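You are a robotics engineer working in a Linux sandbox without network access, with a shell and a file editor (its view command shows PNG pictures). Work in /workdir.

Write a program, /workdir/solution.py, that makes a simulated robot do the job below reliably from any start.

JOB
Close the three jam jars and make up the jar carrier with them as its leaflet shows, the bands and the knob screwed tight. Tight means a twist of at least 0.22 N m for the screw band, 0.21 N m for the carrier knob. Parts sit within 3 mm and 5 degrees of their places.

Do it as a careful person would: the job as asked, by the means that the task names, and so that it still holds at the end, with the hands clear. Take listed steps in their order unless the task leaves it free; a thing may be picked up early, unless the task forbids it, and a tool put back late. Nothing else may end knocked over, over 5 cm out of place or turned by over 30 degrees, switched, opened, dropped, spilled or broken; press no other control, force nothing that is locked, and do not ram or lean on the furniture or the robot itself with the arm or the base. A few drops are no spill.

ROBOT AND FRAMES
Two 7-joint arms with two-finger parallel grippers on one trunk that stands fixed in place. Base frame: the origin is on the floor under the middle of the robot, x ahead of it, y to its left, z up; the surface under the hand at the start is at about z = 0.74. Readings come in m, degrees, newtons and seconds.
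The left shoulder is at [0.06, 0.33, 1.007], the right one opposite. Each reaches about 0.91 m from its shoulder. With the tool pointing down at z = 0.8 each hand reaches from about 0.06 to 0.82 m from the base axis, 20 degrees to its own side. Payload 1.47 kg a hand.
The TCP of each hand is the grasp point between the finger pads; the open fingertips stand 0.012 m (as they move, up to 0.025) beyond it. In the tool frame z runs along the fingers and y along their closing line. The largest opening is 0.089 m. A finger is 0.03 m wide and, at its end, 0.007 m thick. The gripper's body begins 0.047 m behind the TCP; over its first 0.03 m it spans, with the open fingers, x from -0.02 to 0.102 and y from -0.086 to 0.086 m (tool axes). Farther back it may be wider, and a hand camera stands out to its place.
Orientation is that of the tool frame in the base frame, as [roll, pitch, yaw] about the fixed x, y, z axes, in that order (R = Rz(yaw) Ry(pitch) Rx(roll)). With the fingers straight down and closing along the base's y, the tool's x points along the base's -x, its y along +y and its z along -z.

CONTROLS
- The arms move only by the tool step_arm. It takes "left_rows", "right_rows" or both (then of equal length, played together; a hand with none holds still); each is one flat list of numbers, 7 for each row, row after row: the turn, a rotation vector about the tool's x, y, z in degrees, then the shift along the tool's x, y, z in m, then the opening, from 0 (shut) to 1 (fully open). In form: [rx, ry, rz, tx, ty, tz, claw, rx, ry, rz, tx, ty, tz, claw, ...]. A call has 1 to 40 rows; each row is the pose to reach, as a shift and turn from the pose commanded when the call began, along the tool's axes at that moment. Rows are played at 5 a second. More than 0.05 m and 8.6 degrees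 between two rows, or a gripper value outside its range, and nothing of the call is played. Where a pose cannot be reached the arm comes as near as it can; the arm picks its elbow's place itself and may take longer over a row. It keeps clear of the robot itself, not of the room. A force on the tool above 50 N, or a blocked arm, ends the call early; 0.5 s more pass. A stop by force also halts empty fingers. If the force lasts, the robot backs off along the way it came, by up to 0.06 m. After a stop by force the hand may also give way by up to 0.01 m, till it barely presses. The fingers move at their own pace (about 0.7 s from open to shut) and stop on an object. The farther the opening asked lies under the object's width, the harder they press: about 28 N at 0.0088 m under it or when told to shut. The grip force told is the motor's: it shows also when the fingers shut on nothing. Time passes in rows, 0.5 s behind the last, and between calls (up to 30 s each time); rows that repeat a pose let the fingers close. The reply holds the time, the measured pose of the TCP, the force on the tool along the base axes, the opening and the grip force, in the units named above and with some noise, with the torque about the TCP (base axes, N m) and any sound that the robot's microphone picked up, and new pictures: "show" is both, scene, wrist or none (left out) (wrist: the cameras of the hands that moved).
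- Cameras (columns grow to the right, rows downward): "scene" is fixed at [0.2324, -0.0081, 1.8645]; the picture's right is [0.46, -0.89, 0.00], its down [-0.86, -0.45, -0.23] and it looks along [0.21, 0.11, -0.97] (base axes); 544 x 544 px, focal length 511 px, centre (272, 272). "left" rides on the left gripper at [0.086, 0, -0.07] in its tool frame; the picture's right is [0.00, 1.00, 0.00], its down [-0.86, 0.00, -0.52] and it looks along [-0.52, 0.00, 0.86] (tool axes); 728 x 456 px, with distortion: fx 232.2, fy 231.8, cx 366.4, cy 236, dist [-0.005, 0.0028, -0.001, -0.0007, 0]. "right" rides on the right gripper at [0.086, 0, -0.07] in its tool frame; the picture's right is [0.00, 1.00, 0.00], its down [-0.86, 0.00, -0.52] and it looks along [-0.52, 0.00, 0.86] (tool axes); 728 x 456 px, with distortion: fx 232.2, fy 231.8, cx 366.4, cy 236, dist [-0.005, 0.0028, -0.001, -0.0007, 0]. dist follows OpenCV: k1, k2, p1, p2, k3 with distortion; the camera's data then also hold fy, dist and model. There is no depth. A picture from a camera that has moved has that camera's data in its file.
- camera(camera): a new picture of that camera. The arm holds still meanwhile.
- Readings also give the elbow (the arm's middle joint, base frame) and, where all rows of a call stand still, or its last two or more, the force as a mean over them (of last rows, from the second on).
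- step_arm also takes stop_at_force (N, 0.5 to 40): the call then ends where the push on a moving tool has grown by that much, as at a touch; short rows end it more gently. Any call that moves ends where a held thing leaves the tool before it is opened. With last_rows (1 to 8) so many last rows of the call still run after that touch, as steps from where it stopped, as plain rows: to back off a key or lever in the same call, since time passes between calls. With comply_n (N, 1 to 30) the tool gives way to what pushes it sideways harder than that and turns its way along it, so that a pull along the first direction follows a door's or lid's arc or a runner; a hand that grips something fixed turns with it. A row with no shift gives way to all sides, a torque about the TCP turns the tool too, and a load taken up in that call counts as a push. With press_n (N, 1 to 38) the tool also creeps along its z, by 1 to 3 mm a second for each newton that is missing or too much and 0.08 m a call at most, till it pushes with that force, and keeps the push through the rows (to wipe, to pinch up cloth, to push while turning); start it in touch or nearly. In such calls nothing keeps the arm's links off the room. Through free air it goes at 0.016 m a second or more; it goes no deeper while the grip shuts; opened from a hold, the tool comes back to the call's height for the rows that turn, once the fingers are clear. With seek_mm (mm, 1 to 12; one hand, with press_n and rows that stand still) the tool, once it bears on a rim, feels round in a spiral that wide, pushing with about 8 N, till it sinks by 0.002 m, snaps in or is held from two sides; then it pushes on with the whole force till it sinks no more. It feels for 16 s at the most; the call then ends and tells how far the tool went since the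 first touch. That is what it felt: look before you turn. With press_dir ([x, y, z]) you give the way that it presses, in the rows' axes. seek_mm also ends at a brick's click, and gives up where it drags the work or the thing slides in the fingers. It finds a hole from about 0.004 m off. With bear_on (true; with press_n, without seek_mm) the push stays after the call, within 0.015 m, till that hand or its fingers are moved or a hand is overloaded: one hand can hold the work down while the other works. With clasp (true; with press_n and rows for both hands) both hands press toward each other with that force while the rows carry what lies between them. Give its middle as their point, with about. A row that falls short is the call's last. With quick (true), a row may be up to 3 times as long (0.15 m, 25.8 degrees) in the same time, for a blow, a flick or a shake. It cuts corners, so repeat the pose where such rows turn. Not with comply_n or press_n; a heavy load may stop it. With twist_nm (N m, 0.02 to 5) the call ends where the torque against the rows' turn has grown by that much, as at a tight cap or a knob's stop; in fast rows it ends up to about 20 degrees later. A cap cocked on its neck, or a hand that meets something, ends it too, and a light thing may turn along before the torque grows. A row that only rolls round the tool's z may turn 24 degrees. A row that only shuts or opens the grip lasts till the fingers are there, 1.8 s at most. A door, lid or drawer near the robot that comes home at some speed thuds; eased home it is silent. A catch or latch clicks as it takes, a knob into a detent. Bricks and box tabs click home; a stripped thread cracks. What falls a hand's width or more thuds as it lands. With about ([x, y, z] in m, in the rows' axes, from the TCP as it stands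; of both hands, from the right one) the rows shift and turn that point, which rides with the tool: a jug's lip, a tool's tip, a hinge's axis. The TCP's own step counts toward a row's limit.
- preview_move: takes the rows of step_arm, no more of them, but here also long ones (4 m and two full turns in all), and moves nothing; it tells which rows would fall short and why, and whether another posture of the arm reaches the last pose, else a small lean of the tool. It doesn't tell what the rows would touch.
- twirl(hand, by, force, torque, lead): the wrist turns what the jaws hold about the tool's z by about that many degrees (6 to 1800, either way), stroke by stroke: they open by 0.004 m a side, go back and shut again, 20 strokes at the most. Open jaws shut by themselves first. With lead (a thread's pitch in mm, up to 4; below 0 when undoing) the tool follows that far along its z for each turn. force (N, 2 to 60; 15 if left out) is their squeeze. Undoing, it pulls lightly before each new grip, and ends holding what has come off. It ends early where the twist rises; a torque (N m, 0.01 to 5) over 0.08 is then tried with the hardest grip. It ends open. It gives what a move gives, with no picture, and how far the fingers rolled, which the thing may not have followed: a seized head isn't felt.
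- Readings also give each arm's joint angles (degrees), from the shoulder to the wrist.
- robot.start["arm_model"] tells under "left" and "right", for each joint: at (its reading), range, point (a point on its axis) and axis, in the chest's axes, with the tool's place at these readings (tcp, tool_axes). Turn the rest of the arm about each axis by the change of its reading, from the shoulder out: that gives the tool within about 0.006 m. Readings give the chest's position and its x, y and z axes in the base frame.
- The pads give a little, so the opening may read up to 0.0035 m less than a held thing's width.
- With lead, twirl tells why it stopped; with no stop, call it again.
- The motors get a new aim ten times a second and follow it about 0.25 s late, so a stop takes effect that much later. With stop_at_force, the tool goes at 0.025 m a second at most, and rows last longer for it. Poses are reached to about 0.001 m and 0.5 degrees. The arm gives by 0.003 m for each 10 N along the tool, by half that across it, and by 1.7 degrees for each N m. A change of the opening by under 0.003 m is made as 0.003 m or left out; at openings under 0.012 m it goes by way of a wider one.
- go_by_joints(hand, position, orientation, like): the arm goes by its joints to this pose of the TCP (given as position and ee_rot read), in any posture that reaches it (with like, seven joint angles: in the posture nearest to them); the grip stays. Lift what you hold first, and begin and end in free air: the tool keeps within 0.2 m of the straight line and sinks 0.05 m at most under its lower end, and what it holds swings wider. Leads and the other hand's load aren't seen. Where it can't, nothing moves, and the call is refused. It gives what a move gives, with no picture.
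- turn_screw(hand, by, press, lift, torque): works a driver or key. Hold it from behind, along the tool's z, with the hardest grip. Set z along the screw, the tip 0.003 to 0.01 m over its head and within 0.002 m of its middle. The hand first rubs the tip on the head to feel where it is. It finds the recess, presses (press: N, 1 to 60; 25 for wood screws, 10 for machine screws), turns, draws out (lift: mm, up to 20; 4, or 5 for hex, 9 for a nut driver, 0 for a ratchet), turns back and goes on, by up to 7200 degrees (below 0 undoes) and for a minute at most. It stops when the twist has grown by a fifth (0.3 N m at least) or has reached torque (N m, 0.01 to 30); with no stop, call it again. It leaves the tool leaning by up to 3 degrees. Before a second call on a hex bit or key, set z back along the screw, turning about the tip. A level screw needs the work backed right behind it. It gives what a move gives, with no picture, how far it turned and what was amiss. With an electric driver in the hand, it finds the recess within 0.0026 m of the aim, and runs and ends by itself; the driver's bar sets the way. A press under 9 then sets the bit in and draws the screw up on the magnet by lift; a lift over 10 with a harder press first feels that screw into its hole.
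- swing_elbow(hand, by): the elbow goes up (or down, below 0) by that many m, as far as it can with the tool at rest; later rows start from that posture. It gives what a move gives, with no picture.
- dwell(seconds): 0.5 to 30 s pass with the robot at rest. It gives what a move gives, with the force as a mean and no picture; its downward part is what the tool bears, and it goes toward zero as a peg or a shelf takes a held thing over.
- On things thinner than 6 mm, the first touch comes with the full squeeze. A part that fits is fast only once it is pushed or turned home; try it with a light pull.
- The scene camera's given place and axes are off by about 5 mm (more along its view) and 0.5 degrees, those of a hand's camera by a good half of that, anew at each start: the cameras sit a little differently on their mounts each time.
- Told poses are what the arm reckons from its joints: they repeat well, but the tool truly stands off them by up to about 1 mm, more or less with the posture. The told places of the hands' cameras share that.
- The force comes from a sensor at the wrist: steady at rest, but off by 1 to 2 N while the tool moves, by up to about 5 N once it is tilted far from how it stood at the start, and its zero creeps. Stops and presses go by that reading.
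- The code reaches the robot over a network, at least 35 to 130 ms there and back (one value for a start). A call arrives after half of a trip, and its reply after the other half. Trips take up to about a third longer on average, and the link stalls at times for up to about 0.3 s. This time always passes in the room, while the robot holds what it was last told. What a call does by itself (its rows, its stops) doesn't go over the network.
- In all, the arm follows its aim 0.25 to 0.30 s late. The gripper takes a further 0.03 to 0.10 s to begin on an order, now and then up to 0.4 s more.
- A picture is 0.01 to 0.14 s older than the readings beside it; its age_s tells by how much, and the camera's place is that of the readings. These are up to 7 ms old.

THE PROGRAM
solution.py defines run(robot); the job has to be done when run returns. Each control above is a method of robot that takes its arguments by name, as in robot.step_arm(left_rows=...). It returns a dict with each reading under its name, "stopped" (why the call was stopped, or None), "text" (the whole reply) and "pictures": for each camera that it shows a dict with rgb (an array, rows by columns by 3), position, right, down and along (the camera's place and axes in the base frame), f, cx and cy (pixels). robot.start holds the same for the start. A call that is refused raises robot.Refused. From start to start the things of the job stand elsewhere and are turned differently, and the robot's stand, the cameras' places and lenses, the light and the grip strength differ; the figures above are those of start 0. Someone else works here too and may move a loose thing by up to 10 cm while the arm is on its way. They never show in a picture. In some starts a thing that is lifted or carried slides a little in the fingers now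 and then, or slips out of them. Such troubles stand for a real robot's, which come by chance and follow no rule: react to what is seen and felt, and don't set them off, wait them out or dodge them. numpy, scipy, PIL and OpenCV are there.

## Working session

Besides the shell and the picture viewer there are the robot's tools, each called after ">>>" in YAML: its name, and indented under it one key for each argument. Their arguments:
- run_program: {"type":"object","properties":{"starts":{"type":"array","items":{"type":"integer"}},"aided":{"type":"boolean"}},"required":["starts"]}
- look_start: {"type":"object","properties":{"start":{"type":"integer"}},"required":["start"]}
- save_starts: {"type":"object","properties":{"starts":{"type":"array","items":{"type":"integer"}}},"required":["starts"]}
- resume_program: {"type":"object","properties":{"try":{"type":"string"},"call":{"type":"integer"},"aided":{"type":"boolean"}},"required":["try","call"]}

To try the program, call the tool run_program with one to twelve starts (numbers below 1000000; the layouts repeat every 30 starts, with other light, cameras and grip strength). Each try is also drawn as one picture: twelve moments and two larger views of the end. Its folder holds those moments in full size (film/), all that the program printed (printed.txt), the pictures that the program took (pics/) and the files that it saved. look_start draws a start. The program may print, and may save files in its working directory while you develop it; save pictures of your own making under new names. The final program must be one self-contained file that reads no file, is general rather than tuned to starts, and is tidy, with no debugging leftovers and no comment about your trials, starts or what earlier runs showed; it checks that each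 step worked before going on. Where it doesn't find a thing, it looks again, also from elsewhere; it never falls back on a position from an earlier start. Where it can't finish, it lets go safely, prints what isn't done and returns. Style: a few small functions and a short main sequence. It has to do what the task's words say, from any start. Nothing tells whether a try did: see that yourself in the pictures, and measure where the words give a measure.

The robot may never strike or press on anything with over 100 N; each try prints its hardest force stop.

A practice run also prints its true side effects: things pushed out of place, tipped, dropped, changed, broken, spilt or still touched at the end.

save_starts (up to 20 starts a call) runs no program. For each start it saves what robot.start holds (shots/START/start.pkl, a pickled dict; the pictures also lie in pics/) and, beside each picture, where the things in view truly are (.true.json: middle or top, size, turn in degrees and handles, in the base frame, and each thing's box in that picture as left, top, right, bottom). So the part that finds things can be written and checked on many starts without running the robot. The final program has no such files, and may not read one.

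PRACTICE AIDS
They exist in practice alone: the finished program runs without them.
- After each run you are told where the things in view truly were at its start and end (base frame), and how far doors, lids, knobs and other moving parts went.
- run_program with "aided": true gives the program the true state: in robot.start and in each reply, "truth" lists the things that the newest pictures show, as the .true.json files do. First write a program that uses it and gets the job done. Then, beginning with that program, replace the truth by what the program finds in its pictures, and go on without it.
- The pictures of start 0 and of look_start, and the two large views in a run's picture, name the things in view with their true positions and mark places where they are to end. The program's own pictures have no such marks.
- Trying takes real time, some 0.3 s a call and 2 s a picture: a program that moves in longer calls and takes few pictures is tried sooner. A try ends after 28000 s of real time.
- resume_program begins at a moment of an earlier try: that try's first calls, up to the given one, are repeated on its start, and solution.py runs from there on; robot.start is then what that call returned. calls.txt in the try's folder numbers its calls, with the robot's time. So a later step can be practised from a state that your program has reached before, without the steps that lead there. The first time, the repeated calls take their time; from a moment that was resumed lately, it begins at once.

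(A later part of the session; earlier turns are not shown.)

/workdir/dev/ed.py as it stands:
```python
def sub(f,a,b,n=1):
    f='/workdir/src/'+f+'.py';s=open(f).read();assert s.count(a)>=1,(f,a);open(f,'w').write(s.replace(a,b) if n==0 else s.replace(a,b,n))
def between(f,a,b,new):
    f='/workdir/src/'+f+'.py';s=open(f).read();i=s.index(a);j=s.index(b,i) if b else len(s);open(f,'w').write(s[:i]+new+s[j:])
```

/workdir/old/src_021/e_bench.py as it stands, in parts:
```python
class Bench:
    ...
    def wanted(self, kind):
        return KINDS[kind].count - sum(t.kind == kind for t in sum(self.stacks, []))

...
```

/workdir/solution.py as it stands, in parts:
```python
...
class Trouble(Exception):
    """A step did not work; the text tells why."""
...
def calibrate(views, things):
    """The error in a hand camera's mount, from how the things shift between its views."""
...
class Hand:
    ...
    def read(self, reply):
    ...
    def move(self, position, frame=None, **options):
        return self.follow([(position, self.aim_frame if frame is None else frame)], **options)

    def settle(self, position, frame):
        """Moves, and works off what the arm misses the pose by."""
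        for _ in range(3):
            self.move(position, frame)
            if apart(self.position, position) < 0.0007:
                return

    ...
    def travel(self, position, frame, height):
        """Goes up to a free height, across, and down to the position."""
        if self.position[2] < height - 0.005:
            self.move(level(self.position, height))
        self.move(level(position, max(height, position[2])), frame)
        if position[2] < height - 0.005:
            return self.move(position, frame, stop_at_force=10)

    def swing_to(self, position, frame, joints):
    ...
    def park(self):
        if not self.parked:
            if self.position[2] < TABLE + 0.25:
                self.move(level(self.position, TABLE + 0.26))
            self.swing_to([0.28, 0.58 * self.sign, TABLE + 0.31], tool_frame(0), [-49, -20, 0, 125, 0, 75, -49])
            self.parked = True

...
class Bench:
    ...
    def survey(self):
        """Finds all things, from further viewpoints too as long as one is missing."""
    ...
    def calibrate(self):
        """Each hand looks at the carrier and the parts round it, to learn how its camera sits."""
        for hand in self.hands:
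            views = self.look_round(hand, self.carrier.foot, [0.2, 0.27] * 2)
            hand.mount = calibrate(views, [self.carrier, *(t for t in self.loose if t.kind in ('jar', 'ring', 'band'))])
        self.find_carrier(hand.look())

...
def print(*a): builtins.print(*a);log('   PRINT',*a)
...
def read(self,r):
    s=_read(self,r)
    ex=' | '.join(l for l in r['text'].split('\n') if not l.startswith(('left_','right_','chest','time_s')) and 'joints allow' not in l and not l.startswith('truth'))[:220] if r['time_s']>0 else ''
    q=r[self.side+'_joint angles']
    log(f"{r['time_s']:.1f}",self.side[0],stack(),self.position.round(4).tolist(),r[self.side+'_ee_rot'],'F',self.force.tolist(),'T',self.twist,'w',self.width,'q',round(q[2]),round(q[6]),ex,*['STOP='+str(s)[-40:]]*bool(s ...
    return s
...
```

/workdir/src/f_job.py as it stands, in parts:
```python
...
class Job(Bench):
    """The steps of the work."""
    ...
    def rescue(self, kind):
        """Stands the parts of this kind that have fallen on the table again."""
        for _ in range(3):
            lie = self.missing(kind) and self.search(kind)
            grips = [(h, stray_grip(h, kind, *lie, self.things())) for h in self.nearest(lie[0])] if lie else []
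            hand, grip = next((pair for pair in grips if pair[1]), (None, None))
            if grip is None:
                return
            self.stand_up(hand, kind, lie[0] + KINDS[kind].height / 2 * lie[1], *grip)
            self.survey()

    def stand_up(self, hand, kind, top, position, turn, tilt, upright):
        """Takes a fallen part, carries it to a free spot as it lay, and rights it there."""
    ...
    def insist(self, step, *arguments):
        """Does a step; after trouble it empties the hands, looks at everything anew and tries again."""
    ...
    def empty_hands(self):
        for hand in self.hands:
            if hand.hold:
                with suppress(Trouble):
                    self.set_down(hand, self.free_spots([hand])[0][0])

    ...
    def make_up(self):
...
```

```bash
cd /workdir && cat src/c_see.py src/c_fit.py src/c_stray.py
```

```text
# Bounds on redness, blueness and lightness: logarithms, measured from the table's own green.
COLOURS = {
    'table': ((-0.08, -0.09, -0.9), (0.09, 0.07, 0.4)),
    'jam': ((0.47, -9, -0.6), (9, -0.2, 9)),
    'glass': ((0.1, -0.2, -0.25), (0.45, 0.3, 9)),
    'red': ((0.6, -0.25, -9), (9, 0.2, 9)),
    'pale': ((-0.05, 0.07, 0.06), (0.13, 0.3, 9)),
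    'glare': ((-0.05, -0.1, 0.33), (0.3, 0.35, 9)),
    'gold': ((0.2, -9, -0.7), (0.52, -0.38, 9)),
    'brass': ((0.15, -9, -9), (0.5, -0.45, 9)),
    'shine': ((0.1, -9, 0.15), (0.5, -0.1, 9)),
    'shade': ((-9, -9, -9), (9, 9, -0.6)),
    'brown': ((0.36, -0.45, -1.3), (0.58, -0.08, 0.1)),
    'black': ((0.08, 0.06, -9), (0.32, 0.4, -0.12)),
    'steel': ((0.12, 0.05, -0.9), (0.3, 0.35, 9)),
    'wood': ((0.28, -0.2, -1.2), (0.6, 0.08, 0.4)),
    'paper': ((0.12, 0.05, 0.1), (0.3, 0.3, 9)),
}


def disc(height, *radii, count=12):
    return np.array([r * heading(360 * (k + 0.5 * i) / count) + height * UP
                     for i, r in enumerate(radii) for k in range(count)])


def grid(*axes):
    return np.stack(np.meshgrid(*axes, indexing='ij'), axis=-1).reshape(-1, len(axes))


def on_leaflet(ups, sides):
    return np.array([[0.73 * up, side, up] for up in ups for side in sides])


# Marks that tell a thing: colours, the points where they show, and the share of them that is ample.
MARKS = {
    'jar': [('glass', disc(0.077, 0.018, 0.022), 0.8),
            ('jam', np.r_[disc(0.075, 0.007, count=6), disc(0.025, 0.012, count=6)], 0.35),
            ('jam glass wood', np.r_[disc(0.012, 0.019), disc(0.075, 0.023)], 1),
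            ('table', np.r_[disc(0.01, 0.037), disc(0.075, 0.034)], 0.6)],
    'ring': [('red', disc(0.003, 0.0215, 0.023), 1),
             ('wood table steel', disc(0.003, 0.012, 0.032), 0.8)],
    'lid': [('pale glare', disc(0.012, 0.008, 0.02), 1),
            ('table', disc(0.01, 0.032, 0.038), 0.8)],
    'band': [('gold shine glare', disc(0.027, 0.021, 0.025), 1),
             ('shade', disc(0.027, 0.004, 0.011, count=6), 0.8),
             ('table', disc(0.02, 0.04, 0.046), 0.5)],
    'closed jar': [('gold shine glare', disc(0.093, 0.021, 0.025), 0.9),
                   ('pale glare', disc(0.09, 0.004, 0.011, count=6), 0.9),
                   ('jam brass', np.r_[disc(0.02, 0.02), disc(0.07, 0.026)], 0.6)],
    'sleeve': [('brown', np.r_[disc(0.058, 0.007, count=6), disc(0.03, 0.005, count=6), disc(0.006, 0.005, count=6)], 1),
               ('table', disc(0.06, 0.018, 0.023), 0.7),
               ('table', disc(0.005, 0.02, 0.025), 0.7)],
    'knob': [('black', disc(0.027, 0.005, 0.012, count=6), 1),
             ('table', disc(0.025, 0.024, 0.03), 0.85)],
    'carrier': [('steel jam glass gold pale red', disc(0.008, 0.05, 0.094, count=18), 0.9),
                ('table', disc(0.008, 0.108, 0.116, count=18), 0.85)],
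    'board': [('wood red', disc(0.01, 0.008, 0.024), 1),
              ('wood red', grid(np.linspace(-0.117, 0.117, 9), [-0.022, 0, 0.022], [0.01]), 1),
              ('table', np.r_[grid(np.linspace(-0.11, 0.11, 6), [-0.042, 0.042], [0.005]),
                              grid([-0.137, 0.137], [-0.02, 0, 0.02], [0.005])], 0.95)],
    'leaflet': [('paper', on_leaflet([0.012, 0.03], np.linspace(-0.2, 0.2, 11)), 1),
                ('table', np.r_[grid([-0.012], np.linspace(-0.2, 0.2, 11), [0]),
                                on_leaflet([0.005, 0.015], [-0.225, 0.225])], 1)],
}


class View:
    """A picture with the place that it was taken from, put right by what is known of the camera's mount."""

    def __init__(self, picture, mount=np.zeros(6)):
        self.focal = np.array([picture['f'], picture.get('fy', picture['f'])])
        self.centre = np.array([picture['cx'], picture['cy']]) - 0.5
        self.told = np.array(picture['position']), np.array([picture[k] for k in ('right', 'down', 'along')]).T
        self.remount(mount)
        matrix = np.c_[np.r_[np.diag(self.focal), [[0, 0]]], [*self.centre, 1]]
        rgb = cv2.undistort(np.float32(picture['rgb']), matrix, np.array(picture.get('dist', [0.0] * 5)))
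        red, green, blue = cv2.split(np.log(rgb + 4))
        tint = np.dstack([red - green, blue - green, green])
        greens = tint[(red + blue - 2 * green < -0.25) & (red - green < -0.03) & (green > 3.8)]
        self.tint = tint - np.median(greens if len(greens) else tint.reshape(-1, 3), axis=0)
        self.smooth = cv2.GaussianBlur(np.log(rgb + 20), (0, 0), 0.7)

    def remount(self, mount):
        self.eye = self.told[0] + self.told[1] @ mount[:3]
        self.axes = self.told[1] @ turned(mount[3:])

    def pixels(self, points):
        seen = (points - self.eye) @ self.axes
        return seen[..., :2] / np.maximum(seen[..., 2:], 0.001) * self.focal + self.centre

    @staticmethod
    def sample(image, pixels):
        """The image at these pixels, or zero outside it."""
        flat = np.float32(pixels).reshape(-1, 2)
        table = np.resize(flat, (len(flat) // 1024 + 1, 1024, 2))
        values = cv2.remap(image, table, None, cv2.INTER_LINEAR).reshape(-1, *image.shape[2:])
        return values[:len(flat)].reshape(*pixels.shape[:-1], *image.shape[2:])

    def mask(self, colours):
        return np.max([cv2.inRange(self.tint, *COLOURS[c]) for c in colours.split()], axis=0)

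    def share(self, colours, points):
        """The share of the points (last axis but one) that show one of the colours."""
        return self.sample(self.mask(colours), self.pixels(points)).mean(axis=-1) / 255

    def likeness(self, kind, feet, yaw=0):
        """How much a thing of this kind seems to stand at each of the places, from 0 to 1."""
        score = np.ones(len(feet))
        for colours, points, ample in MARKS[kind]:
            alive = score > 0.15
            if alive.any():
                share = self.share(colours, feet[alive, None] + points @ turned(UP * yaw).T)
                score[alive] *= np.minimum(share / ample, 0.9 + 0.1 * share)
        return score * (score > 0.15)


def find(views, kind, height=0.0, yaws=(0,)):
    """The things of a kind that two or more views agree on, the surest first."""
    xs, ys = np.arange(0.22, 0.95, 0.004), np.arange(-0.65, 0.75, 0.004)
    feet = grid(xs, ys, [TABLE + height])
    colours, points, _ = MARKS[kind][0]
    hopeful = np.max([view.share(colours, feet[:, None] + points[::4]) for view in views], axis=0) > 0.3
    scores, maps = [], np.zeros((len(views), len(xs), len(ys)))
    for yaw in yaws:
        maps.reshape(len(views), -1)[:, hopeful] = [view.likeness(kind, feet[hopeful], yaw) for view in views]
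        agreed = np.sort([cv2.dilate(m, np.ones((5, 5))) for m in maps], axis=0)[-2:].mean(axis=0)
        scores.append((agreed + 0.05 * cv2.blur(np.sum(maps ** 2, axis=0), (3, 3))).ravel())
    best, things = np.max(scores, axis=0), []
    while best.max() > 0.75:
        k = best.argmax()
        things.append(Thing(kind, feet[k], yaws[np.argmax([score[k] for score in scores])]))
        best[np.linalg.norm(feet - feet[k], axis=1) < 0.04] = 0
    return things


def still_shows(views, thing):
    colours, points, _ = MARKS[thing.kind][0]
    return sum(view.share(colours, thing.foot + points) > 0.7 for view in views) > 1


# Edges of the parts, as circles: radius, height, and 1 where only the half that faces the camera shows, -1 the other.
EDGES = {
    'jar': [(0.0152, 0.084, 0), (0.0247, 0.074, 0), (0.019, 0.074, 1)],
    'ring': [(0.0245, 0.004, -1), (0.0246, 0.0007, 1), (0.0198, 0.0036, 1), (0.0197, 0.001, -1)],
    'lid': [(0.0237, 0.012, -1), (0.0242, 0.010, 1), (0.0245, 0, 1)],
    'band': [(0.0287, 0.027, 0), (0.017, 0.027, 0)],
    'closed jar': [(0.0287, 0.093, 0), (0.017, 0.093, 0)],
    'sleeve': [(0.0111, 0.06, 0), (0.0043, 0.0587, 0), (0.0108, 0, 1)],
    'knob': [(0.0121, 0.0303, 0), (0.0154, 0.027, -1), (0.0154, 0.0157, 1)],
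    'carrier': [(0.0997, 0.008, 0)],
    'pocket': [(0.0344, 0.027, 0), (0.0306, 0.024, 0)],
    'mouth': [(0.0152, 0.084, 0)],
}


def outline(view, kind, foot, frame=np.eye(3)):
    """Points on the edges of a thing that show in the view, each with the way out from it."""
    points = []
    for radius, height, side in EDGES[kind]:
        outward = disc(0, 1, count=int(24 + 600 * radius)) @ frame.T
        circle = foot + radius * outward + height * frame[:, 2]
        facing = np.sum(outward * (view.eye - circle), axis=1)
        points.append(np.stack([circle, outward], axis=1)[side * facing >= 0])
    return np.concatenate(points)


def across(view, edges, axis):
    """The direction in the picture that crosses each edge."""
    along = view.pixels(edges[:, 0] + 0.001 * np.cross(axis, edges[:, 1])) - view.pixels(edges[:, 0])
    return along[:, ::-1] * [1, -1] / np.linalg.norm(along, axis=1, keepdims=True)


def contrast(view, pixels, normals):
    step = view.sample(view.smooth, pixels + 0.7 * normals) - view.sample(view.smooth, pixels - 0.7 * normals)
    tint = step - step.mean(axis=-1, keepdims=True)
    inside = ((pixels > 4) & (pixels < np.array(view.smooth.shape[1::-1]) - 5)).all(axis=-1)
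    return np.linalg.norm(step + 2 * tint, axis=-1) * inside


def trace(view, pixels, normals):
    """The nearest sharp edge across each pixel, and whether there is one."""
    steps = np.linspace(-2.5, 2.5, 51)
    profile = contrast(view, pixels[:, None] + steps[:, None] * normals[:, None], normals[:, None])
    peak = (profile * np.exp(-steps ** 2 / 18)).argmax(axis=1)
    near = abs(steps - steps[peak][:, None]) < 1
    weight = np.maximum(profile - 0.8 * profile[np.arange(len(peak)), peak][:, None], 0) * near + 1e-9
    offset = weight @ steps / weight.sum(axis=1)
    return pixels + offset[:, None] * normals, (profile.max(axis=1) > 0.05) & (abs(offset) < 2)


def displaced(points, pivot, changes):
    """The points after each of the changes, given as a shift and a turn about the pivot."""
    return (points - pivot) @ turned(changes[..., 3:]).swapaxes(-1, -2) + pivot + changes[..., None, :3]


def fit_edges(view, edges, pivot, freedoms, axis=UP):
    """Lays edges onto the picture. A freedom is the largest change of one kind that may be needed.

    Tells the change, and the share of the edges that the picture bears out."""
    freedoms, points, normals = np.array(freedoms), edges[:, 0], across(view, edges, axis)
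    swept = np.linalg.norm(view.pixels(displaced(points, pivot, 0.01 * freedoms)) - view.pixels(points), axis=-1)
    tried = grid(*(np.linspace(-1, 1, 2 * int(s * 100 / 1.5) + 3) for s in swept.mean(axis=1)))
    strength = contrast(view, view.pixels(displaced(points[::2], pivot, tried @ freedoms)), normals[::2])
    amounts = tried[(strength / (strength + 0.15)).mean(axis=1).argmax()]

    def misses(amounts):
        return np.sum((view.pixels(displaced(points, pivot, amounts @ freedoms)) - found) * normals, axis=1) * sharp

    for _ in range(3):
        found, sharp = trace(view, view.pixels(displaced(points, pivot, amounts @ freedoms)), normals)
        amounts = least_squares(misses, amounts, loss='cauchy', f_scale=0.5).x
    return amounts @ freedoms, np.mean(sharp & (abs(misses(amounts)) < 0.7))


def sideways(span):
    return [[span, 0, 0, 0, 0, 0], [0, span, 0, 0, 0, 0]]


def calibrate(views, things):
    """The error in a hand camera's mount, from how the things shift between its views."""
    mount, shifts = np.zeros(6), np.zeros((len(things), 3))
    for span in (0.012, 0.003):
        sightings = []
        for view, (k, thing) in product(views, enumerate(things)):
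            view.remount(mount)
            foot = thing.foot + shifts[k]
            if view.likeness(thing.kind, foot + grid(*[np.linspace(-span, span, 7)] * 2, [0])).max() > 0.7:
                edges = outline(view, thing.kind, foot)
                change, share = fit_edges(view, edges, foot, sideways(span))
                normals = across(view, edges, UP)
                found, sharp = trace(view, view.pixels(edges[:, 0] + change[:3]), normals)
                if share > 0.5:
                    sightings.append((view, k, edges[sharp, 0] - shifts[k], found[sharp], normals[sharp]))

        def misses(unknown):
            for view in views:
                view.remount(unknown[:6] * [0.001, 0.001, 0.001, 0.1, 0.1, 0.1])
            moved = np.c_[unknown[6:].reshape(-1, 2) / 1000, np.zeros(len(things))]
            return np.concatenate([unknown / 10, *(np.sum((view.pixels(points + moved[k]) - found) * normals, axis=1)
                                                   for view, k, points, found, normals in sightings)])

        unknown = least_squares(misses, np.zeros(6 + 2 * len(things)), loss='soft_l1', f_scale=0.5).x
        mount = unknown[:6] * [0.001, 0.001, 0.001, 0.1, 0.1, 0.1]
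        shifts[:, :2] = unknown[6:].reshape(-1, 2) / 1000
    return mount


def locate(view, kind, foot, span, least=0.33):
    """Where a standing thing is, judged by its edges, or None if too few of them show near that place."""
    change, share = fit_edges(view, outline(view, kind, foot), foot, sideways(span))
    return foot + change[:3] if share > least and abs(change).max() < 1.3 * span else None


def seated(view, kind, foot):
    """Where a part is that should be on its seat at this place, or None if it is not."""
    colours, points, _ = MARKS[kind][0]
    fits = [fit_edges(view, outline(view, kind, foot), foot, sideways(span)) for span in (0.002, 0.005)]
    change, share = max(fits, key=lambda fit: fit[1] - 30 * np.linalg.norm(fit[0]))
    shift = change[:3] * (share > 0.42)
    coloured = view.share(colours, foot + shift + points)
    there = {'lid': coloured > 0.6, 'band': coloured > 0.85}.get(kind, coloured > 0.45 and share > 0.49)
    return foot + shift if there and np.linalg.norm(shift) < 0.007 else None


def spot(view, kind, foot, span):
    """Like locate, for a thing that stands free and is first picked out by its colours."""
    feet = foot + grid(*[np.linspace(-span, span, 41)] * 2, [0])
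    scores = view.likeness(kind, feet)
    if scores.max() < 0.4:
        return locate(view, kind, foot, 0.012, 0.6)
    near = (scores > 0.9 * scores.max()) & (np.linalg.norm(feet - feet[scores.argmax()], axis=1) < 0.015)
    return locate(view, kind, feet[near].mean(axis=0), 0.01)


# The body of each part, whichever way it lies: colours, and points just inside it where they show.
BODIES = {
    'jar': [('jam', np.r_[disc(0.008, 0.023), disc(0.048, 0.023)]), ('glass', disc(0.08, 0.016))],
    'closed jar': [('jam', np.r_[disc(0.008, 0.023), disc(0.048, 0.023)]), ('brass', disc(0.089, 0.026))],
    'ring': [('red', disc(0.002, 0.0222, 0.0222))],
    'lid': [('pale', np.r_[disc(0.002, 0.022), disc(0.01, 0.022, 0.008)])],
    'band': [('brass', np.r_[disc(0.002, 0.027), disc(0.026, 0.027, 0.02)])],
    'sleeve': [('brown', np.r_[disc(0.002, 0.009), disc(0.03, 0.009), disc(0.058, 0.009)])],
    'knob': [('black', np.r_[disc(0.002, 0.006), disc(0.018, 0.014), disc(0.027, 0.013)])],
}


def unexplained(view, kind, things):
    """The pixels of a part's colour that none of the known parts of that colour accounts for."""
    colours = BODIES[kind][0][0]
    mask = view.mask(colours)
    for thing in things:
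        if thing.kind in (kind.split()[-1], 'closed jar'):
            size = KINDS[thing.kind]
            hull = view.pixels(thing.foot + np.r_[disc(0, size.radius + 0.006), disc(size.height, size.radius + 0.006)])
            if abs(hull).max() < 1500:
                cv2.fillConvexPoly(mask, cv2.convexHull(np.int32(hull)), 0)
    return mask


def stray_places(views, kind, things, places):
    """Those of the places where the views show a patch of a part's colour and size, the surest first."""
    radius = KINDS[kind].radius
    inside, around = disc(0, 0.5 * radius, 0.9 * radius, count=8), disc(0, 0.06, count=8)
    votes = np.zeros(len(places))
    for view in views:
        mask = cv2.blur(unexplained(view, kind, things), (3, 3)) / 255
        within, without = (view.sample(mask, view.pixels(places[:, None] + p)).mean(axis=1) for p in (inside, around))
        votes += np.sqrt(np.maximum(within - 2 * without, 0))
    for _ in range(3):
        best = places[votes.argmax()]
        if votes.max() > 1:
            yield best
        votes[np.linalg.norm((places - best)[:, :2], axis=1) < 0.06] = 0


def fit_stray(views, kind, things, near):
    """The middle and the axis of a part that lies anyhow near this place, and how badly they fit the views."""
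    marks = [(points - KINDS[kind].height / 2 * UP, view, view.mask(colours) if k else unexplained(view, kind, things))
             for (k, (colours, points)), view in product(enumerate(BODIES[kind]), views)]
    nearness = [3 / (3 + cv2.distanceTransform(255 - mask, cv2.DIST_L2, 5)) for _, _, mask in marks]

    def misfit(poses):
        frames = Rotation.from_euler('yz', poses[3:].T, degrees=True).as_matrix()
        return 1 - np.concatenate([view.sample(image, view.pixels(poses[:3].T[:, None] + points @ frames.swapaxes(1, 2)))
                                   for image, (points, view, _) in zip(nearness, marks)], axis=1).mean(axis=1)

    bounds = [*((v - 0.04, v + 0.04) for v in near[:2]), (TABLE, TABLE + 0.13), (-180, 180), (-180, 180)]
    fit = differential_evolution(misfit, bounds, popsize=60, maxiter=200, tol=0.001, polish=False,
                                 vectorized=True, updating='deferred')
    axis = Rotation.from_euler('yz', fit.x[3:], degrees=True).apply(UP)
    return fit.x[:3], -axis if axis[2] < 0 and kind in ('ring', 'lid', 'sleeve') else axis, fit.fun
```

```bash
cd /workdir && cat src/d_plan.py src/e_bench.py; cat src/z_dev.py; cat dev/rep.py
```

```text
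def box(xs, ys, zs):
    axes = (np.linspace(a, b, int((b - a) / 0.008) + 2) for a, b in (xs, ys))
    return np.array(list(product(*axes, zs)))


def gripper_points(opening):
    """Points on the underside of the gripper and the wrist, in the tool's frame."""
    half = opening / 2
    tip = np.interp(opening, [0.022, 0.049, 0.07, FULL_OPENING], [0.025, 0.023, 0.018, 0.012])
    finger = np.r_[box((-0.015, 0.015), (half, half + 0.008), [tip]),
                   box((-0.015, 0.015), (half, half + 0.014), [tip - 0.025]),
                   box((-0.015, 0.015), (half, half + 0.028), [-0.022]),
                   box((-0.018, 0.018), (half, half + 0.045), [-0.036]),
                   box((-0.02, 0.02), (0, half), [-0.047]),
                   box((0.02, 0.102), (0, 0.025), [-0.047]),
                   box((-0.042, 0.042), (0, 0.045), [-0.08, -0.14]),
                   grid([-0.115, -0.06], [0.015, 0.045], [-0.21, -0.245, -0.28])]
    return np.r_[finger, finger * [1, -1, 1]]


def pockets(carrier):
    return [carrier.foot + POCKET_CIRCLE * heading(carrier.yaw + 120 * k) for k in range(3)]


def columns(thing):
    """The upright cylinders (x, y, radius, top) that hold a thing."""
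    x, y, z = thing.foot
    if thing.kind == 'carrier':
        return [(x, y, 0.1, z + 0.008), (x, y, 0.008, z + 0.075), (x, y, 0.004, POST_TOP)] + \
               [(*p[:2], 0.034, z + 0.026) for p in pockets(thing)]
    if thing.kind == 'board':
        return [(*(thing.foot + s * heading(thing.yaw))[:2], 0.036, z + 0.014) for s in np.linspace(-0.1, 0.1, 7)]
    return [(x, y, KINDS[thing.kind].radius, z + KINDS[thing.kind].height)]


def room(points, things):
    """How far each point is from the nearest thing, which it has to pass over or beside."""
    leaflets = [t for t in things if t.kind == 'leaflet']
    x, y, radius, top = np.array([c for t in things if t not in leaflets for c in columns(t)]).T
    beside = np.hypot(points[:, :1] - x, points[:, 1:2] - y) - radius
    free = np.maximum(beside, points[:, 2:] - top).min(axis=1)
    for leaflet in leaflets:
        back, side, up = ((points - leaflet.foot) @ turned(UP * leaflet.yaw)).T
        face = np.maximum(-back, 0.59 * up - 0.81 * back)
        free = np.minimum(free, np.max([face, abs(side) - 0.21, up - 0.265], axis=0))
    return free


def headroom(clouds, things):
    """How far each cloud of points has to be raised to clear the things."""
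    rises = np.zeros(len(clouds))
    for step in 0.2 / 2 ** np.arange(1, 7):
        raised = clouds + (rises + step)[:, None, None] * UP
        rises += step * (room(raised.reshape(-1, 3), things).reshape(len(clouds), -1).min(axis=1) < CLEARANCE)
    return rises


def hold_offset(kind, tilt):
    """Where the foot of a part lies in the frame of the tool that has taken it with this tilt."""
    height = KINDS[kind].grip + 0.011 * np.sin(np.radians(tilt))
    return tool_frame(0, tilt).T @ [0, WALL_GRIP * (kind == 'ring'), -height]


def fit_of_turns(hand, kind, foot, tilt, turns, things):
    """For each turn of the hand at a part: the room that the gripper has, or -1 out of reach."""
    points, rooms = gripper_points(KINDS[kind].opening), []
    for turn in turns:
        frame = tool_frame(turn, tilt)
        position = foot - frame @ hold_offset(kind, tilt)
        can = abs(hand.wrist_angle(position, turn)) < 160 and hand.reaches(position + 0.02 * UP, frame)
        rooms.append(room(position + points @ frame.T, things).min() if can else -1)
    return np.array(rooms)


def best_turn(hand, kind, foot, tilt, things, turns=np.arange(-180, 180, 10)):
    """The turn of the hand that suits a part at this place best, and its cost."""
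    rooms = fit_of_turns(hand, kind, foot, tilt, turns, things)
    costs = np.maximum(0.02 - rooms, 0) * 100 + abs(hand.wrist_angle(foot, turns)) / 400
    costs[rooms < 0.002] = np.inf
    return turns[costs.argmin()], costs.min()


def longest_stroke(hand, kind, foot, things, most):
    """The turn at which the longest free clockwise stroke at a part begins, and its length."""
    turns = azimuth(foot - hand.shoulder) + np.arange(155, -156, -5)
    free = fit_of_turns(hand, kind, foot, 0, turns, things) > 0.004
    runs = np.split(np.arange(len(turns)), np.flatnonzero(np.diff(free)) + 1)
    run = max(runs, key=lambda r: len(r) * free[r[0]])
    length = min(5 * (len(run) - 1), most) * free[run[0]]
    return turns[run].mean() + length / 2, length



def stray_grip(hand, kind, middle, axis, things):
    """The best way to take a part that lies anyhow: position, turn, tilt, and the tilt that then stands it upright.

    A part that is upside down is only turned onto its side."""
    size, grips = KINDS[kind], []
    points = gripper_points(size.opening)
    for turn, tilt, side in product(range(0, 360, 10), (-35, *range(-30, 51, 10)), (1, -1)):
        frame = tool_frame(turn, tilt)
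        x, y, z = frame.T
        if kind == 'ring':
            spoke = np.cross(axis, np.cross(side * y + 0.2 * UP, axis))
            spoke /= np.linalg.norm(spoke)
            point, upright, awry = middle + 0.0222 * spoke, tilt, (np.hypot(*axis[:2]) - spoke[2]) / 2
        else:
            point = middle + max(size.height / 2 - 0.033, 0) * axis
            upright, awry = wrap(np.degrees(np.arctan2(axis @ x, -axis @ z)) - 90 * (axis[2] < -0.5)), abs(axis @ y)
        if awry > 0.2 or not -30 <= upright < 64 or abs(hand.wrist_angle(point, turn)) > 160:
            continue
        for depth in np.minimum([0.002, 0.004, 0.007, 0.012, 0.02], 2 * size.height):
            position = point + (depth - points[:, 2].max()) * z
            body = position + points @ frame.T
            free = min(room(body, things).min(), body[:, 2].min() - TABLE, 0.005)
            if free > -0.001 and hand.reaches(position + 0.02 * UP, frame):
                cost = awry + (abs(tilt) + abs(upright)) / 300 - 0.15 * np.log(depth) - 30 * free
                grips.append((cost, position, turn, tilt, upright))
    return min(grips, key=lambda grip: grip[0])[1:] if grips else None



class Bench:
    """What is known of the things on the table, and the looks that keep it up to date."""

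    def __init__(self, robot):
        self.robot = robot
        self.hands = [Hand(robot, 'left'), Hand(robot, 'right')]
        self.views = []
        self.carrier = None
        self.fixtures = []
        self.loose = []
        self.stacks = [[], [], [], []]
        self.misses = []
        self.under_way = None
        self.wanted = {name: kind.count for name, kind in KINDS.items()}

    def things(self, without=()):
        every = [self.carrier, *self.fixtures, *self.loose, *sum(self.stacks, [])]
        return [t for t in every if t not in without]

    def missing(self, kind):
        return sum(t.kind == kind for t in self.loose) < self.wanted[kind]

    def other(self, hand):
        return self.hands[hand is self.hands[0]]

    def nearest(self, point):
        return sorted(self.hands, key=lambda hand: apart(point, hand.shoulder))

    def seat(self, kind, place):
        return level([*pockets(self.carrier), self.carrier.foot][place], TABLE + KINDS[kind].seat)

    def survey(self):
        """Finds all things, from further viewpoints too as long as one is missing."""
        self.views = []
        for viewpoints in (((0.38, 0.45), (0.64, 0.36), (0.5, 0.06)), ((0.5, 0.3), (0.34, 0.15), (0.68, 0.1))):
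            for hand in self.hands:
                self.other(hand).park()
                hand.opening = FULL_OPENING
                for x, y in viewpoints:
                    hand.travel(np.array([x, y * hand.sign, TABLE + 0.34]), tool_frame(0, 20), TABLE + 0.25)
                    self.views.append(hand.look())
            hand.park()
            self.views.append(View(self.robot.camera(camera='scene')['pictures']['scene']))
            carriers = find(self.views, 'carrier')
            if carriers and self.take_stock(carriers[0]):
                return
        if not carriers:
            raise Trouble('the carrier is nowhere to be seen')

    def take_stock(self, carrier):
        """Notes the things that the survey shows, and tells whether all are there."""
        if self.carrier is None:
            self.carrier = carrier
            self.fixtures = find(self.views, 'leaflet', yaws=range(-21, 22, 3))[:1]
        elif apart(carrier.foot, self.carrier.foot) > 0.008:
            self.shift_carrier(carrier.foot, self.carrier.yaw)
        boards = find(self.views, 'board', yaws=range(0, 180, 4))[:1]
        self.fixtures = [t for t in self.fixtures if t.kind == 'leaflet'] + boards
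        found = [t for t in find(self.views, 'ring', BOARD_TOP) if boards and room(t.foot[None], boards) < 0.001]
        found += [t for kind in KINDS if self.wanted[kind] for t in find(self.views, kind)]
        found += [t for t in self.loose if still_shows(self.views, t)]
        self.loose = []
        for part in found:
            others = self.things([self.carrier] if part.kind == 'closed jar' else boards * int(part.foot[2] > TABLE))
            doubtful = sum(t.kind == part.kind and apart(t.foot, part.foot) < 0.04 for t in self.misses) > 1
            if self.missing(part.kind) and room(part.foot[None], others) > 0.004 and not doubtful:
                self.loose.append(part)
        for part in self.loose:
            if apart(part.foot, self.carrier.foot) < 0.1:
                part.foot = level(part.foot, TABLE + KINDS['jar'].seat)
        return not any(map(self.missing, KINDS))

    def look_round(self, hand, place, heights):
        """Views of a place from four sides, with the hand at these heights over the table."""
        self.other(hand).park()
        hand.opening = FULL_OPENING
        out, views = azimuth(place - hand.shoulder), []
        back = np.clip(apart(place, hand.shoulder) - 0.6, 0, 0.09)
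        for turn, height in zip((-135, -45, 45, 135), heights):
            position, frame = level(place - back * heading(out), TABLE + height), tool_frame(out + turn)
            position[2] += headroom(position + gripper_points(FULL_OPENING)[None] @ frame.T, self.things())[0]
            hand.travel(position, frame, TABLE + 0.2)
            views.append(hand.look())
        return views

    def calibrate(self):
        """Each hand looks at the carrier and the parts round it, to learn how its camera sits."""
        for hand in self.hands:
            views = self.look_round(hand, self.carrier.foot, [0.2, 0.27] * 2)
            hand.mount = calibrate(views, [self.carrier, *(t for t in self.loose if t.kind in ('jar', 'ring', 'band'))])
        self.find_carrier(hand.look())

    def shift_carrier(self, foot, yaw):
        for thing in sum(self.stacks, []):
            thing.foot = foot + turned(UP * (yaw - self.carrier.yaw)) @ (thing.foot - self.carrier.foot)
        self.carrier.foot, self.carrier.yaw = foot, yaw

    def find_carrier(self, view):
        """Measures the carrier's place and turn in a view from well above it."""
        foot = spot(view, 'carrier', self.carrier.foot, 0.13)
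        if foot is None:
            raise Trouble('the carrier is no longer where it stood')
        self.shift_carrier(foot, self.carrier.yaw)
        edges = [outline(view, stack[-1].kind, stack[-1].foot) if stack else outline(view, 'pocket', pocket)
                 for stack, pocket in zip(self.stacks, pockets(self.carrier))]
        change, _ = fit_edges(view, np.concatenate(edges), foot, [[0, 0, 0, 0, 0, 60]])
        self.shift_carrier(foot, self.carrier.yaw + change[5])

    def see_carrier(self, hand, view):
        """Measures the carrier's place, from higher up if need be, and tells how far it has been moved."""
        before = self.carrier.foot
        foot = locate(view, 'carrier', before, 0.01)
        if foot is not None and apart(foot, before) < 0.004:
            self.shift_carrier(foot, self.carrier.yaw)
        else:
            hand.move(level(hand.position, max(hand.position[2], TABLE + 0.25)))
            self.find_carrier(hand.look())
        return apart(self.carrier.foot, before)

    def see_seat(self, view, kind, place):
        """Where the foot of a part has to go: on the jar that stands there, else on the carrier itself."""
        seat = self.seat(kind, place)
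        if kind not in ('ring', 'lid', 'band'):
            return seat
        jar = self.stacks[place][0]
        for shape, span in {'ring': [('jar', 0.002), ('jar', 0.007)], 'lid': [('mouth', 0.002)], 'band': []}[kind]:
            foot = locate(view, shape, jar.foot, span, 0.55)
            if foot is not None:
                jar.foot = foot
                break
        return level(jar.foot, seat[2])

    def bare(self, spots, *radii):
        """The share of bare table round each spot."""
        return np.max([view.share('table', spots[:, None] + disc(0, *radii, count=6)) for view in self.views], axis=0)

    def near_edge(self, points):
        """How far the points reach into the strip along the rim of the table, where a thing could roll off."""
        xs, ys = np.arange(0.15, 1.1, 0.01), np.arange(-0.8, 0.9, 0.01)
        spots = grid(xs, ys, [TABLE])
        green = self.bare(spots, 0.005) > 0.95
        labels = cv2.connectedComponents(np.uint8(green).reshape(len(xs), -1))[1].ravel()
        rims = ConvexHull(spots[labels == np.bincount(labels[green]).argmax(), :2]).equations
        return np.maximum((points[:, :2] @ rims[:, :2].T + rims[:, 2]).max(axis=1) + 0.09, 0)

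    def free_spots(self, hands, pitch=0.01):
        """The places on the table that these hands reach, and the room round each; the roomiest come first."""
        spots = grid(np.arange(0.3, 0.75, pitch), np.arange(-0.45, 0.45, pitch), [TABLE])
        spots = spots[[all(0.3 < apart(s, h.shoulder) < 0.67 for h in hands) for s in spots]]
        rooms = np.minimum(room(spots, self.things()), 0.09) - (self.bare(spots, 0.02, 0.045) < 0.95)
        order = np.argsort(abs(spots[:, 0] - 0.5) / 50 + self.near_edge(spots) - rooms)
        return spots[order], rooms[order]

    def route(self, hand, start, goal):
        """A curve over the table between two points that keeps to bare ground as far as it can."""
        share = np.linspace(0, 1, 31)[:, None]
        bows = grid(*[np.linspace(-0.24, 0.24, 7)] * 2, [0])
        curves = level(start, TABLE) + share * level(goal - start, 0) + 3 * share * (1 - share) * (
            (1 - share) * bows[:, None, None] + share * bows[None, :, None])
        points = curves.reshape(-1, 3)
        far = np.linalg.norm((points - hand.shoulder)[:, :2], axis=1)
        risk = 1 + 3 * (1 - self.bare(points, 0.04)) + 2 * (room(points, self.things()) < 0.05)
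        risk += 8 * (np.linalg.norm(points - self.carrier.foot, axis=1) < 0.13) + 500 * self.near_edge(points)
        risk += 50 * ((far < 0.26) | (far > max(0.68, apart(start, hand.shoulder), apart(goal, hand.shoulder))))
        curves, risk = curves.reshape(-1, len(share), 3), risk.reshape(-1, len(share))
        return curves[np.sum(np.linalg.norm(np.diff(curves, axis=1), axis=2) * risk[:, 1:], axis=1).argmin()]

    def station(self, hand, holder):
        """Where the holder can take a jar from the hand, low over bare table, and the holder's frame for it."""
        body = np.r_[box((0.102, 0.102), (-0.025, 0.025), np.arange(-0.24, -0.03, 0.03))[::3],
                     grid([0.06], np.linspace(-0.08, 0.08, 5), np.arange(-0.45, 0.03, 0.03))]
        spots, rooms = self.free_spots([hand], 0.03)
        poses = [(spot + 0.117 * UP, level_frame(azimuth(spot - holder.shoulder) - holder.sign * swing))
                 for spot in spots[rooms >= min(rooms[0], 0.06)] for swing in (25, 45, 65)]
        poses = [(p, f) for p, f in poses if all(holder.reaches(p - back * f[:, 2], f) for back in (0, 0.13, 0.26))]
        if not poses:
            raise Trouble('there is no place where both hands can work on the jar')
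        positions, frames = map(np.array, zip(*poses))
        rises = headroom(positions[:, None] + body @ frames.swapaxes(1, 2), self.things())
        costs = rises + 0.4 * np.linalg.norm(positions - hand.position, axis=1) + 0.02 * abs(frames[:, 0, 2])
        best = np.argmin(costs - 0.15 * self.bare(positions - 0.117 * UP, 0.06, 0.09))
        return positions[best] + rises[best] * UP, frames[best]


# ---------------- development only ----------------
import pickle,builtins,inspect,traceback
NAMES={'glass-top jar':'jar','sealing ring':'ring','glass disc lid':'lid','screw band':'band','wooden sleeve':'sleeve','carrier knob':'knob','jar carrier':'carrier','ribbed drying board':'board','jar carrier leaflet':'leaflet'}
DATA=[];LAST={'T':[]}
LOG=open('log.txt','w',buffering=1)
np.set_printoptions(precision=4,suppress=True,linewidth=200)
def log(*a): builtins.print(*a,file=LOG)
def print(*a): builtins.print(*a);log('   PRINT',*a)
def stack(n=3):
    f=inspect.currentframe().f_back.f_back;o=[]
    while f and len(o)<n:
        if f.f_code.co_name not in('play','follow','w','run','look','<genexpr>'):o.append(f.f_code.co_name)
        f=f.f_back
    return '<'.join(o)
_read=Hand.read
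def read(self,r):
    s=_read(self,r)
    ex=' | '.join(l for l in r['text'].split('\n') if not l.startswith(('left_','right_','chest','time_s','stops so far')) and 'joints allow' not in l and not l.startswith('truth'))[:220] if r['time_s']>0 else ''
    q=r[self.side+'_joint angles']
    log(f"{r['time_s']:.1f}",self.side[0],stack(),self.position.round(4).tolist(),r[self.side+'_ee_rot'],'F',self.force.tolist(),'T',self.twist,'w',self.width,'q',round(q[2]),round(q[6]),ex,*['STOP='+str(s)[-40:]]*bool(s))
    return s
Hand.read=read
class Spy:
    def __init__(s,r): s.r=r;s.job=None
    def __getattr__(s,k): return getattr(s.r,k)
    def camera(s,camera):
        r=s.r.camera(camera=camera);pic=dict(r['pictures'][camera])
        T=[dict(kind=NAMES[t['name']],foot=np.array([*t['centre'][:2],t['foot_top_z'][0]]),centre=np.array(t['centre']),yaw=t['yaw'],tilt=t['tilt']) for t in r.get('truth',[]) if t['name'] in NAMES]
        pic['rgb']=cv2.imencode('.png',np.ascontiguousarray(pic['rgb']))[1]
        d=dict(pic=pic,truth=T,tag=stack(2),cam=camera);LAST['T']=T
        for h in LAST['job'].hands:
            if h.side==camera: d.update(position=h.position,frame=h.frame,width=h.width,mount=h.mount,hold=h.hold and dict(kind=h.hold.part.kind,lie=h.hold.lie,bias=h.hold.bias))
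        pickle.dump(d,open('d%03d.pkl'%len(DATA),'wb'));log('   PIC',len(DATA),d['tag']);DATA.append(0)
        return r
def nearest(kind,p):
    if kind=='closed jar':
        t=nearest('band',p+0.066*UP);return t and dict(t,foot=t['foot']-0.066*UP,centre=t['centre']-0.033*UP)
    c=[t for t in LAST['T'] if t['kind']==kind]
    return min(c,key=lambda t:np.linalg.norm(t['foot']-p)) if c else None
def wrap_(owner,name,after):
    f=owner[name] if isinstance(owner,dict) else getattr(owner,name)
    def w(*a,**k):
        r=f(*a,**k)
        try: after(r,*a,**k)
        except Exception: log('DEVERR',traceback.format_exc())
        return r
    owner.__setitem__(name,w) if isinstance(owner,dict) else setattr(owner,name,w)
def a_fit(r,*a,**k): LAST['share']=r[1]
wrap_(globals(),'fit_edges',a_fit)
def a_loc(r,view,kind,foot,span,least=0):
    t=nearest({'mouth':'jar'}.get(kind,kind),foot)
    log('   LOC',kind,stack(3),r,'share %.2f'%LAST['share'],'moved',None if r is None else ((r-foot)[:2]*1000).round(1),'ERR',None if t is None or r is None else ((r-t['foot'])*1000).round(1),t and t['tilt'])
wrap_(globals(),'locate',a_loc)
wrap_(globals(),'seated',lambda r,v,k,f:a_loc(r,v,k,f,0))
def a_hold(r,hand,view,span):
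    h=hand.hold;top=hand.position+hand.frame@h.lie[:3];t=nearest(h.part.kind,top);tr=None
    if t: tr=((hand.frame.T@(t['centre']-hand.position)+h.frame()[:,2]*KINDS[h.part.kind].height/2-h.lie[:3])*1000).round(1),t['tilt']
    log('   HOLD',h.part.kind,stack(2),span,((r[0]-h.lie)*[1000,1000,1000,1]).round(1),'share %.2f'%r[1],'TRUE',tr)
wrap_(Hand,'see_hold',a_hold)
wrap_(Job,'lower',lambda r,s,hand,*a:log('   SHORT',hand.hold.part.kind,round(r*1000,1)))
wrap_(Hand,'seek',lambda r,s:log('   SEEK',(r*1000).round(1)))
wrap_(Hand,'wring',lambda r,s:log('   TWIST',r))
wrap_(Job,'plan',lambda r,s,kind,goal,*a:log('   PLAN',kind,goal,r and (r.hand.side,r.part.foot,r.tilt,r.turn)))
wrap_(Job,'see_height',lambda r,s,hand,part,tr:log('   HEIGHT',part.kind,r,'share %.2f'%LAST['share'],(nearest(part.kind,r) or {}).get('foot')))
wrap_(Bench,'station',lambda r,s,h,k:log('   STATION',k.side,r[0],round(azimuth(r[1][:,2]))))
def a_car(r,s,*a):
    t=nearest('carrier',s.carrier.foot);log('   CARRIER',s.carrier.foot,round(s.carrier.yaw,1),'share %.2f'%LAST['share'],t and round((s.carrier.yaw-t['yaw']-30+60)%120-60,1))
wrap_(Bench,'see_carrier',a_car);wrap_(Bench,'find_carrier',a_car)
wrap_(Bench,'take_stock',lambda r,s,c:log('   STOCK',r,[(t.kind,t.foot.round(3).tolist(),t.yaw) for t in [s.carrier,*s.fixtures,*s.loose]]))
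wrap_(globals(),'calibrate',lambda r,*a:log('   MOUNT',(r*[1000,1000,1000,1,1,1]).round(2)))
def a_stray(r,views,kind,things,near):
    t=nearest(kind,near);log('   STRAY',kind,'near',near,'fit',r[0],r[1].round(2),'tilt %.0f misfit %.2f'%(np.degrees(np.arccos(r[1][2])),r[2]),'TRUE',t and (((r[0]-t['centre'])*1000).round(1),t['tilt']))
wrap_(globals(),'fit_stray',a_stray)
wrap_(globals(),'stray_grip',lambda r,h,*a:log('   GRIP',h.side,r))
wrap_(Bench,'__init__',lambda r,s,robot:LAST.update(job=s))
_run=run
def run(robot):
    try: _run(Spy(robot))
    except Exception:
        log(traceback.format_exc());raise
import sys,re,glob,numpy as np
for r in sorted(sum((glob.glob('/workdir/runs/'+a) for a in sys.argv[1:]),[])):
    L=open(r+'/log.txt').read().split('\n');print('==',r[14:],len(L));tw=[];errs=[];sh=[];t='0'
    for i,l in enumerate(L):
        if l[:1].isdigit():t=l.split()[0]
        show=False
        if l.startswith('   LOC'):
            m=re.search(r'ERR \[ *(\S+) +(\S+)',l)
            if m: errs.append(np.hypot(float(m[1]),float(m[2])));show=errs[-1]>2
            show|=' None share' in l
        elif l.startswith('   HOLD'):
            m=re.search(r'(0\.0\d+) \[([^\]]*)\] share (\S+)',l);v=np.array(m[2].split(),float)
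            tr=re.search(r'TRUE \(array\(\[([^\]]*)\]\), (\d+)',l)
            big=tr and (abs(np.array(tr[1].split(','),float))[:2].max()>2 or int(tr[2])>2 or abs(float(tr[1].split(',')[2]))>(3.5 if 'closed' in l else 1.5))
            show=big or float(m[3])<0.4 and m[1]!='0.012' or (m[1]=='0.002' and 'grasp' not in l and (abs(v)>[1.5,1.5,3.5 if 'closed' in l else 2,2.5]).any()) or 'grasp' in l and (abs(v)>[2,2,2,3]).any()
        elif l.startswith('   SHORT'): show=abs(float(l.split()[-1]))>2.4
        elif l.startswith('   TWIST'): tw.append(float(l.split()[-1]))
        elif l.startswith(('   PRINT','   SEEK','   HEIGHT','   STRAY','   GRIP','DEVERR','Traceback')): show=True
        elif 'left the tool' in l or 'heard' in l or 'blocked' in l or 'above 50' in l: print('  ',l[:70],'...',l[l.find(' w '):][:150])
        if show: print('  ',t,re.sub(r' +',' ',l.replace('array',''))[:170])
    print('   twists',tw,'loc err p50/p95',np.percentile(errs or [0],[50,95]).round(1))
```

```bash
cd /workdir && cat runs/02[89]*/log.txt runs/030*/log.txt | grep -o 'STOP=.*' | sed 's/[0-9.]\+/N/g' | sort | uniq -c | sort -rn | head; cat runs/02[89]*/log.txt runs/030*/log.txt | grep 'STOP=' | awk '{print $3}' | sort | uniq -c | sort -rn | head -20; df -h /workdir | tail -1; du -sh runs
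```

```text
    163 STOP=row's line, as far along as the tool got
     36 STOP=e commanded pose is now the measured one
    133 move<lower<put_on
     25 move<take<fit
     24 stroke<tighten<turn_band
      8 stroke<tighten<screw_knob
      4 move<set_down<choose
      3 seek<put_on<fit
      1 move<set_down<empty_hands
      1 carry<bring<put_on
/dev/vda        252G  6.9G   75G   9% /
5.2G	runs
```

```bash
cd /workdir && mkdir -p old/c7 && cp src/*.py old/c7/ && PYTHONPATH=dev python - <<'E'
from ed import *
sub('b_hand','''    def settle(self, position, frame):
        """Moves, and works off what the arm misses the pose by."""
        for _ in range(3):
            self.move(position, frame)
''','''    def creep(self, position, frame):
        """Moves close to things, where the way should be free but a touch must do no harm."""
        if self.move(position, frame, stop_at_force=10):
            raise Trouble(f'something is in the way of the {self.side} hand')

    def settle(self, position, frame):
        """Creeps to a pose, and works off what the arm misses it by."""
        for _ in range(3):
            self.creep(position, frame)
''')
sub('b_hand','''            return self.move(position, frame, stop_at_force=10)
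''','''            self.creep(position, frame)
''')
sub('f_job','''        self.survey()
        self.calibrate()
        for kind in''','''        self.insist(self.survey)
        self.insist(self.calibrate)
        for kind in''')
between('f_job','''

def run(robot):''','''        hand.park()''','XXXX') if False else None
s=open('src/f_job.py').read()
i=s.index('\n\ndef run(robot):')
s=s[:i]+'''
    def undone(self):
        bands = 3 - sum(t.kind == 'closed jar' for t in sum(self.stacks, []))
        steps = [f'{count} x {kind} to put in place' for kind, count in self.wanted.items() if count]
        return ', '.join([*steps, *[f'{bands} x band to tighten'] * (bands > 0), 'the knob to tighten'])


def run(robot):
    job = Job(robot)
    try:
        job.make_up()
        print('The carrier is made up; the bands and the knob are tight.')
    except (Trouble, robot.Refused) as trouble:
        print(f'Stopping, as {trouble}. Not done: {job.undone()}.')
        job.empty_hands()
    for hand in job.hands:
        with suppress(Trouble, robot.Refused):
            hand.park()
'''
open('src/f_job.py','w').write(s)
sub('f_job','''                with suppress(Trouble):
                    self.set_down''','''                with suppress(Trouble, self.robot.Refused):
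                    self.set_down''')
E
cat > build.sh <<'E'
#!/bin/bash
cd /workdir
python - "$1" <<'P'
import sys
names='a_head c_see c_fit c_stray b_hand d_plan e_bench f_job'.split()+['z_dev']*(sys.argv[1]=='dev')
open('solution.py','w').write('\n\n\n'.join(open(f'src/{n}.py').read().strip('\n') for n in names)+'\n')
P
python -c "import ast;ast.parse(open('solution.py').read())"; wc -l solution.py
E
cat exp.sh; ./build.sh dev
```

```text
#!/bin/bash
# builds solution.py from the sources, the logger and an experiment that defines trial(job)
cd /workdir; ./build.sh dev >/dev/null
cat >> solution.py <<'F'
def make_up(self): trial(self)
Job.make_up=make_up
F
cat $1 >> solution.py; python -c "import ast;ast.parse(open('solution.py').read())"
1432 solution.py
```

```bash
cd /workdir && PYTHONPATH=dev python - <<'E'
from ed import *
sub('f_job','self.insist(self.survey)','self.survey()')
E
./build.sh dev
```

```text
1432 solution.py
```

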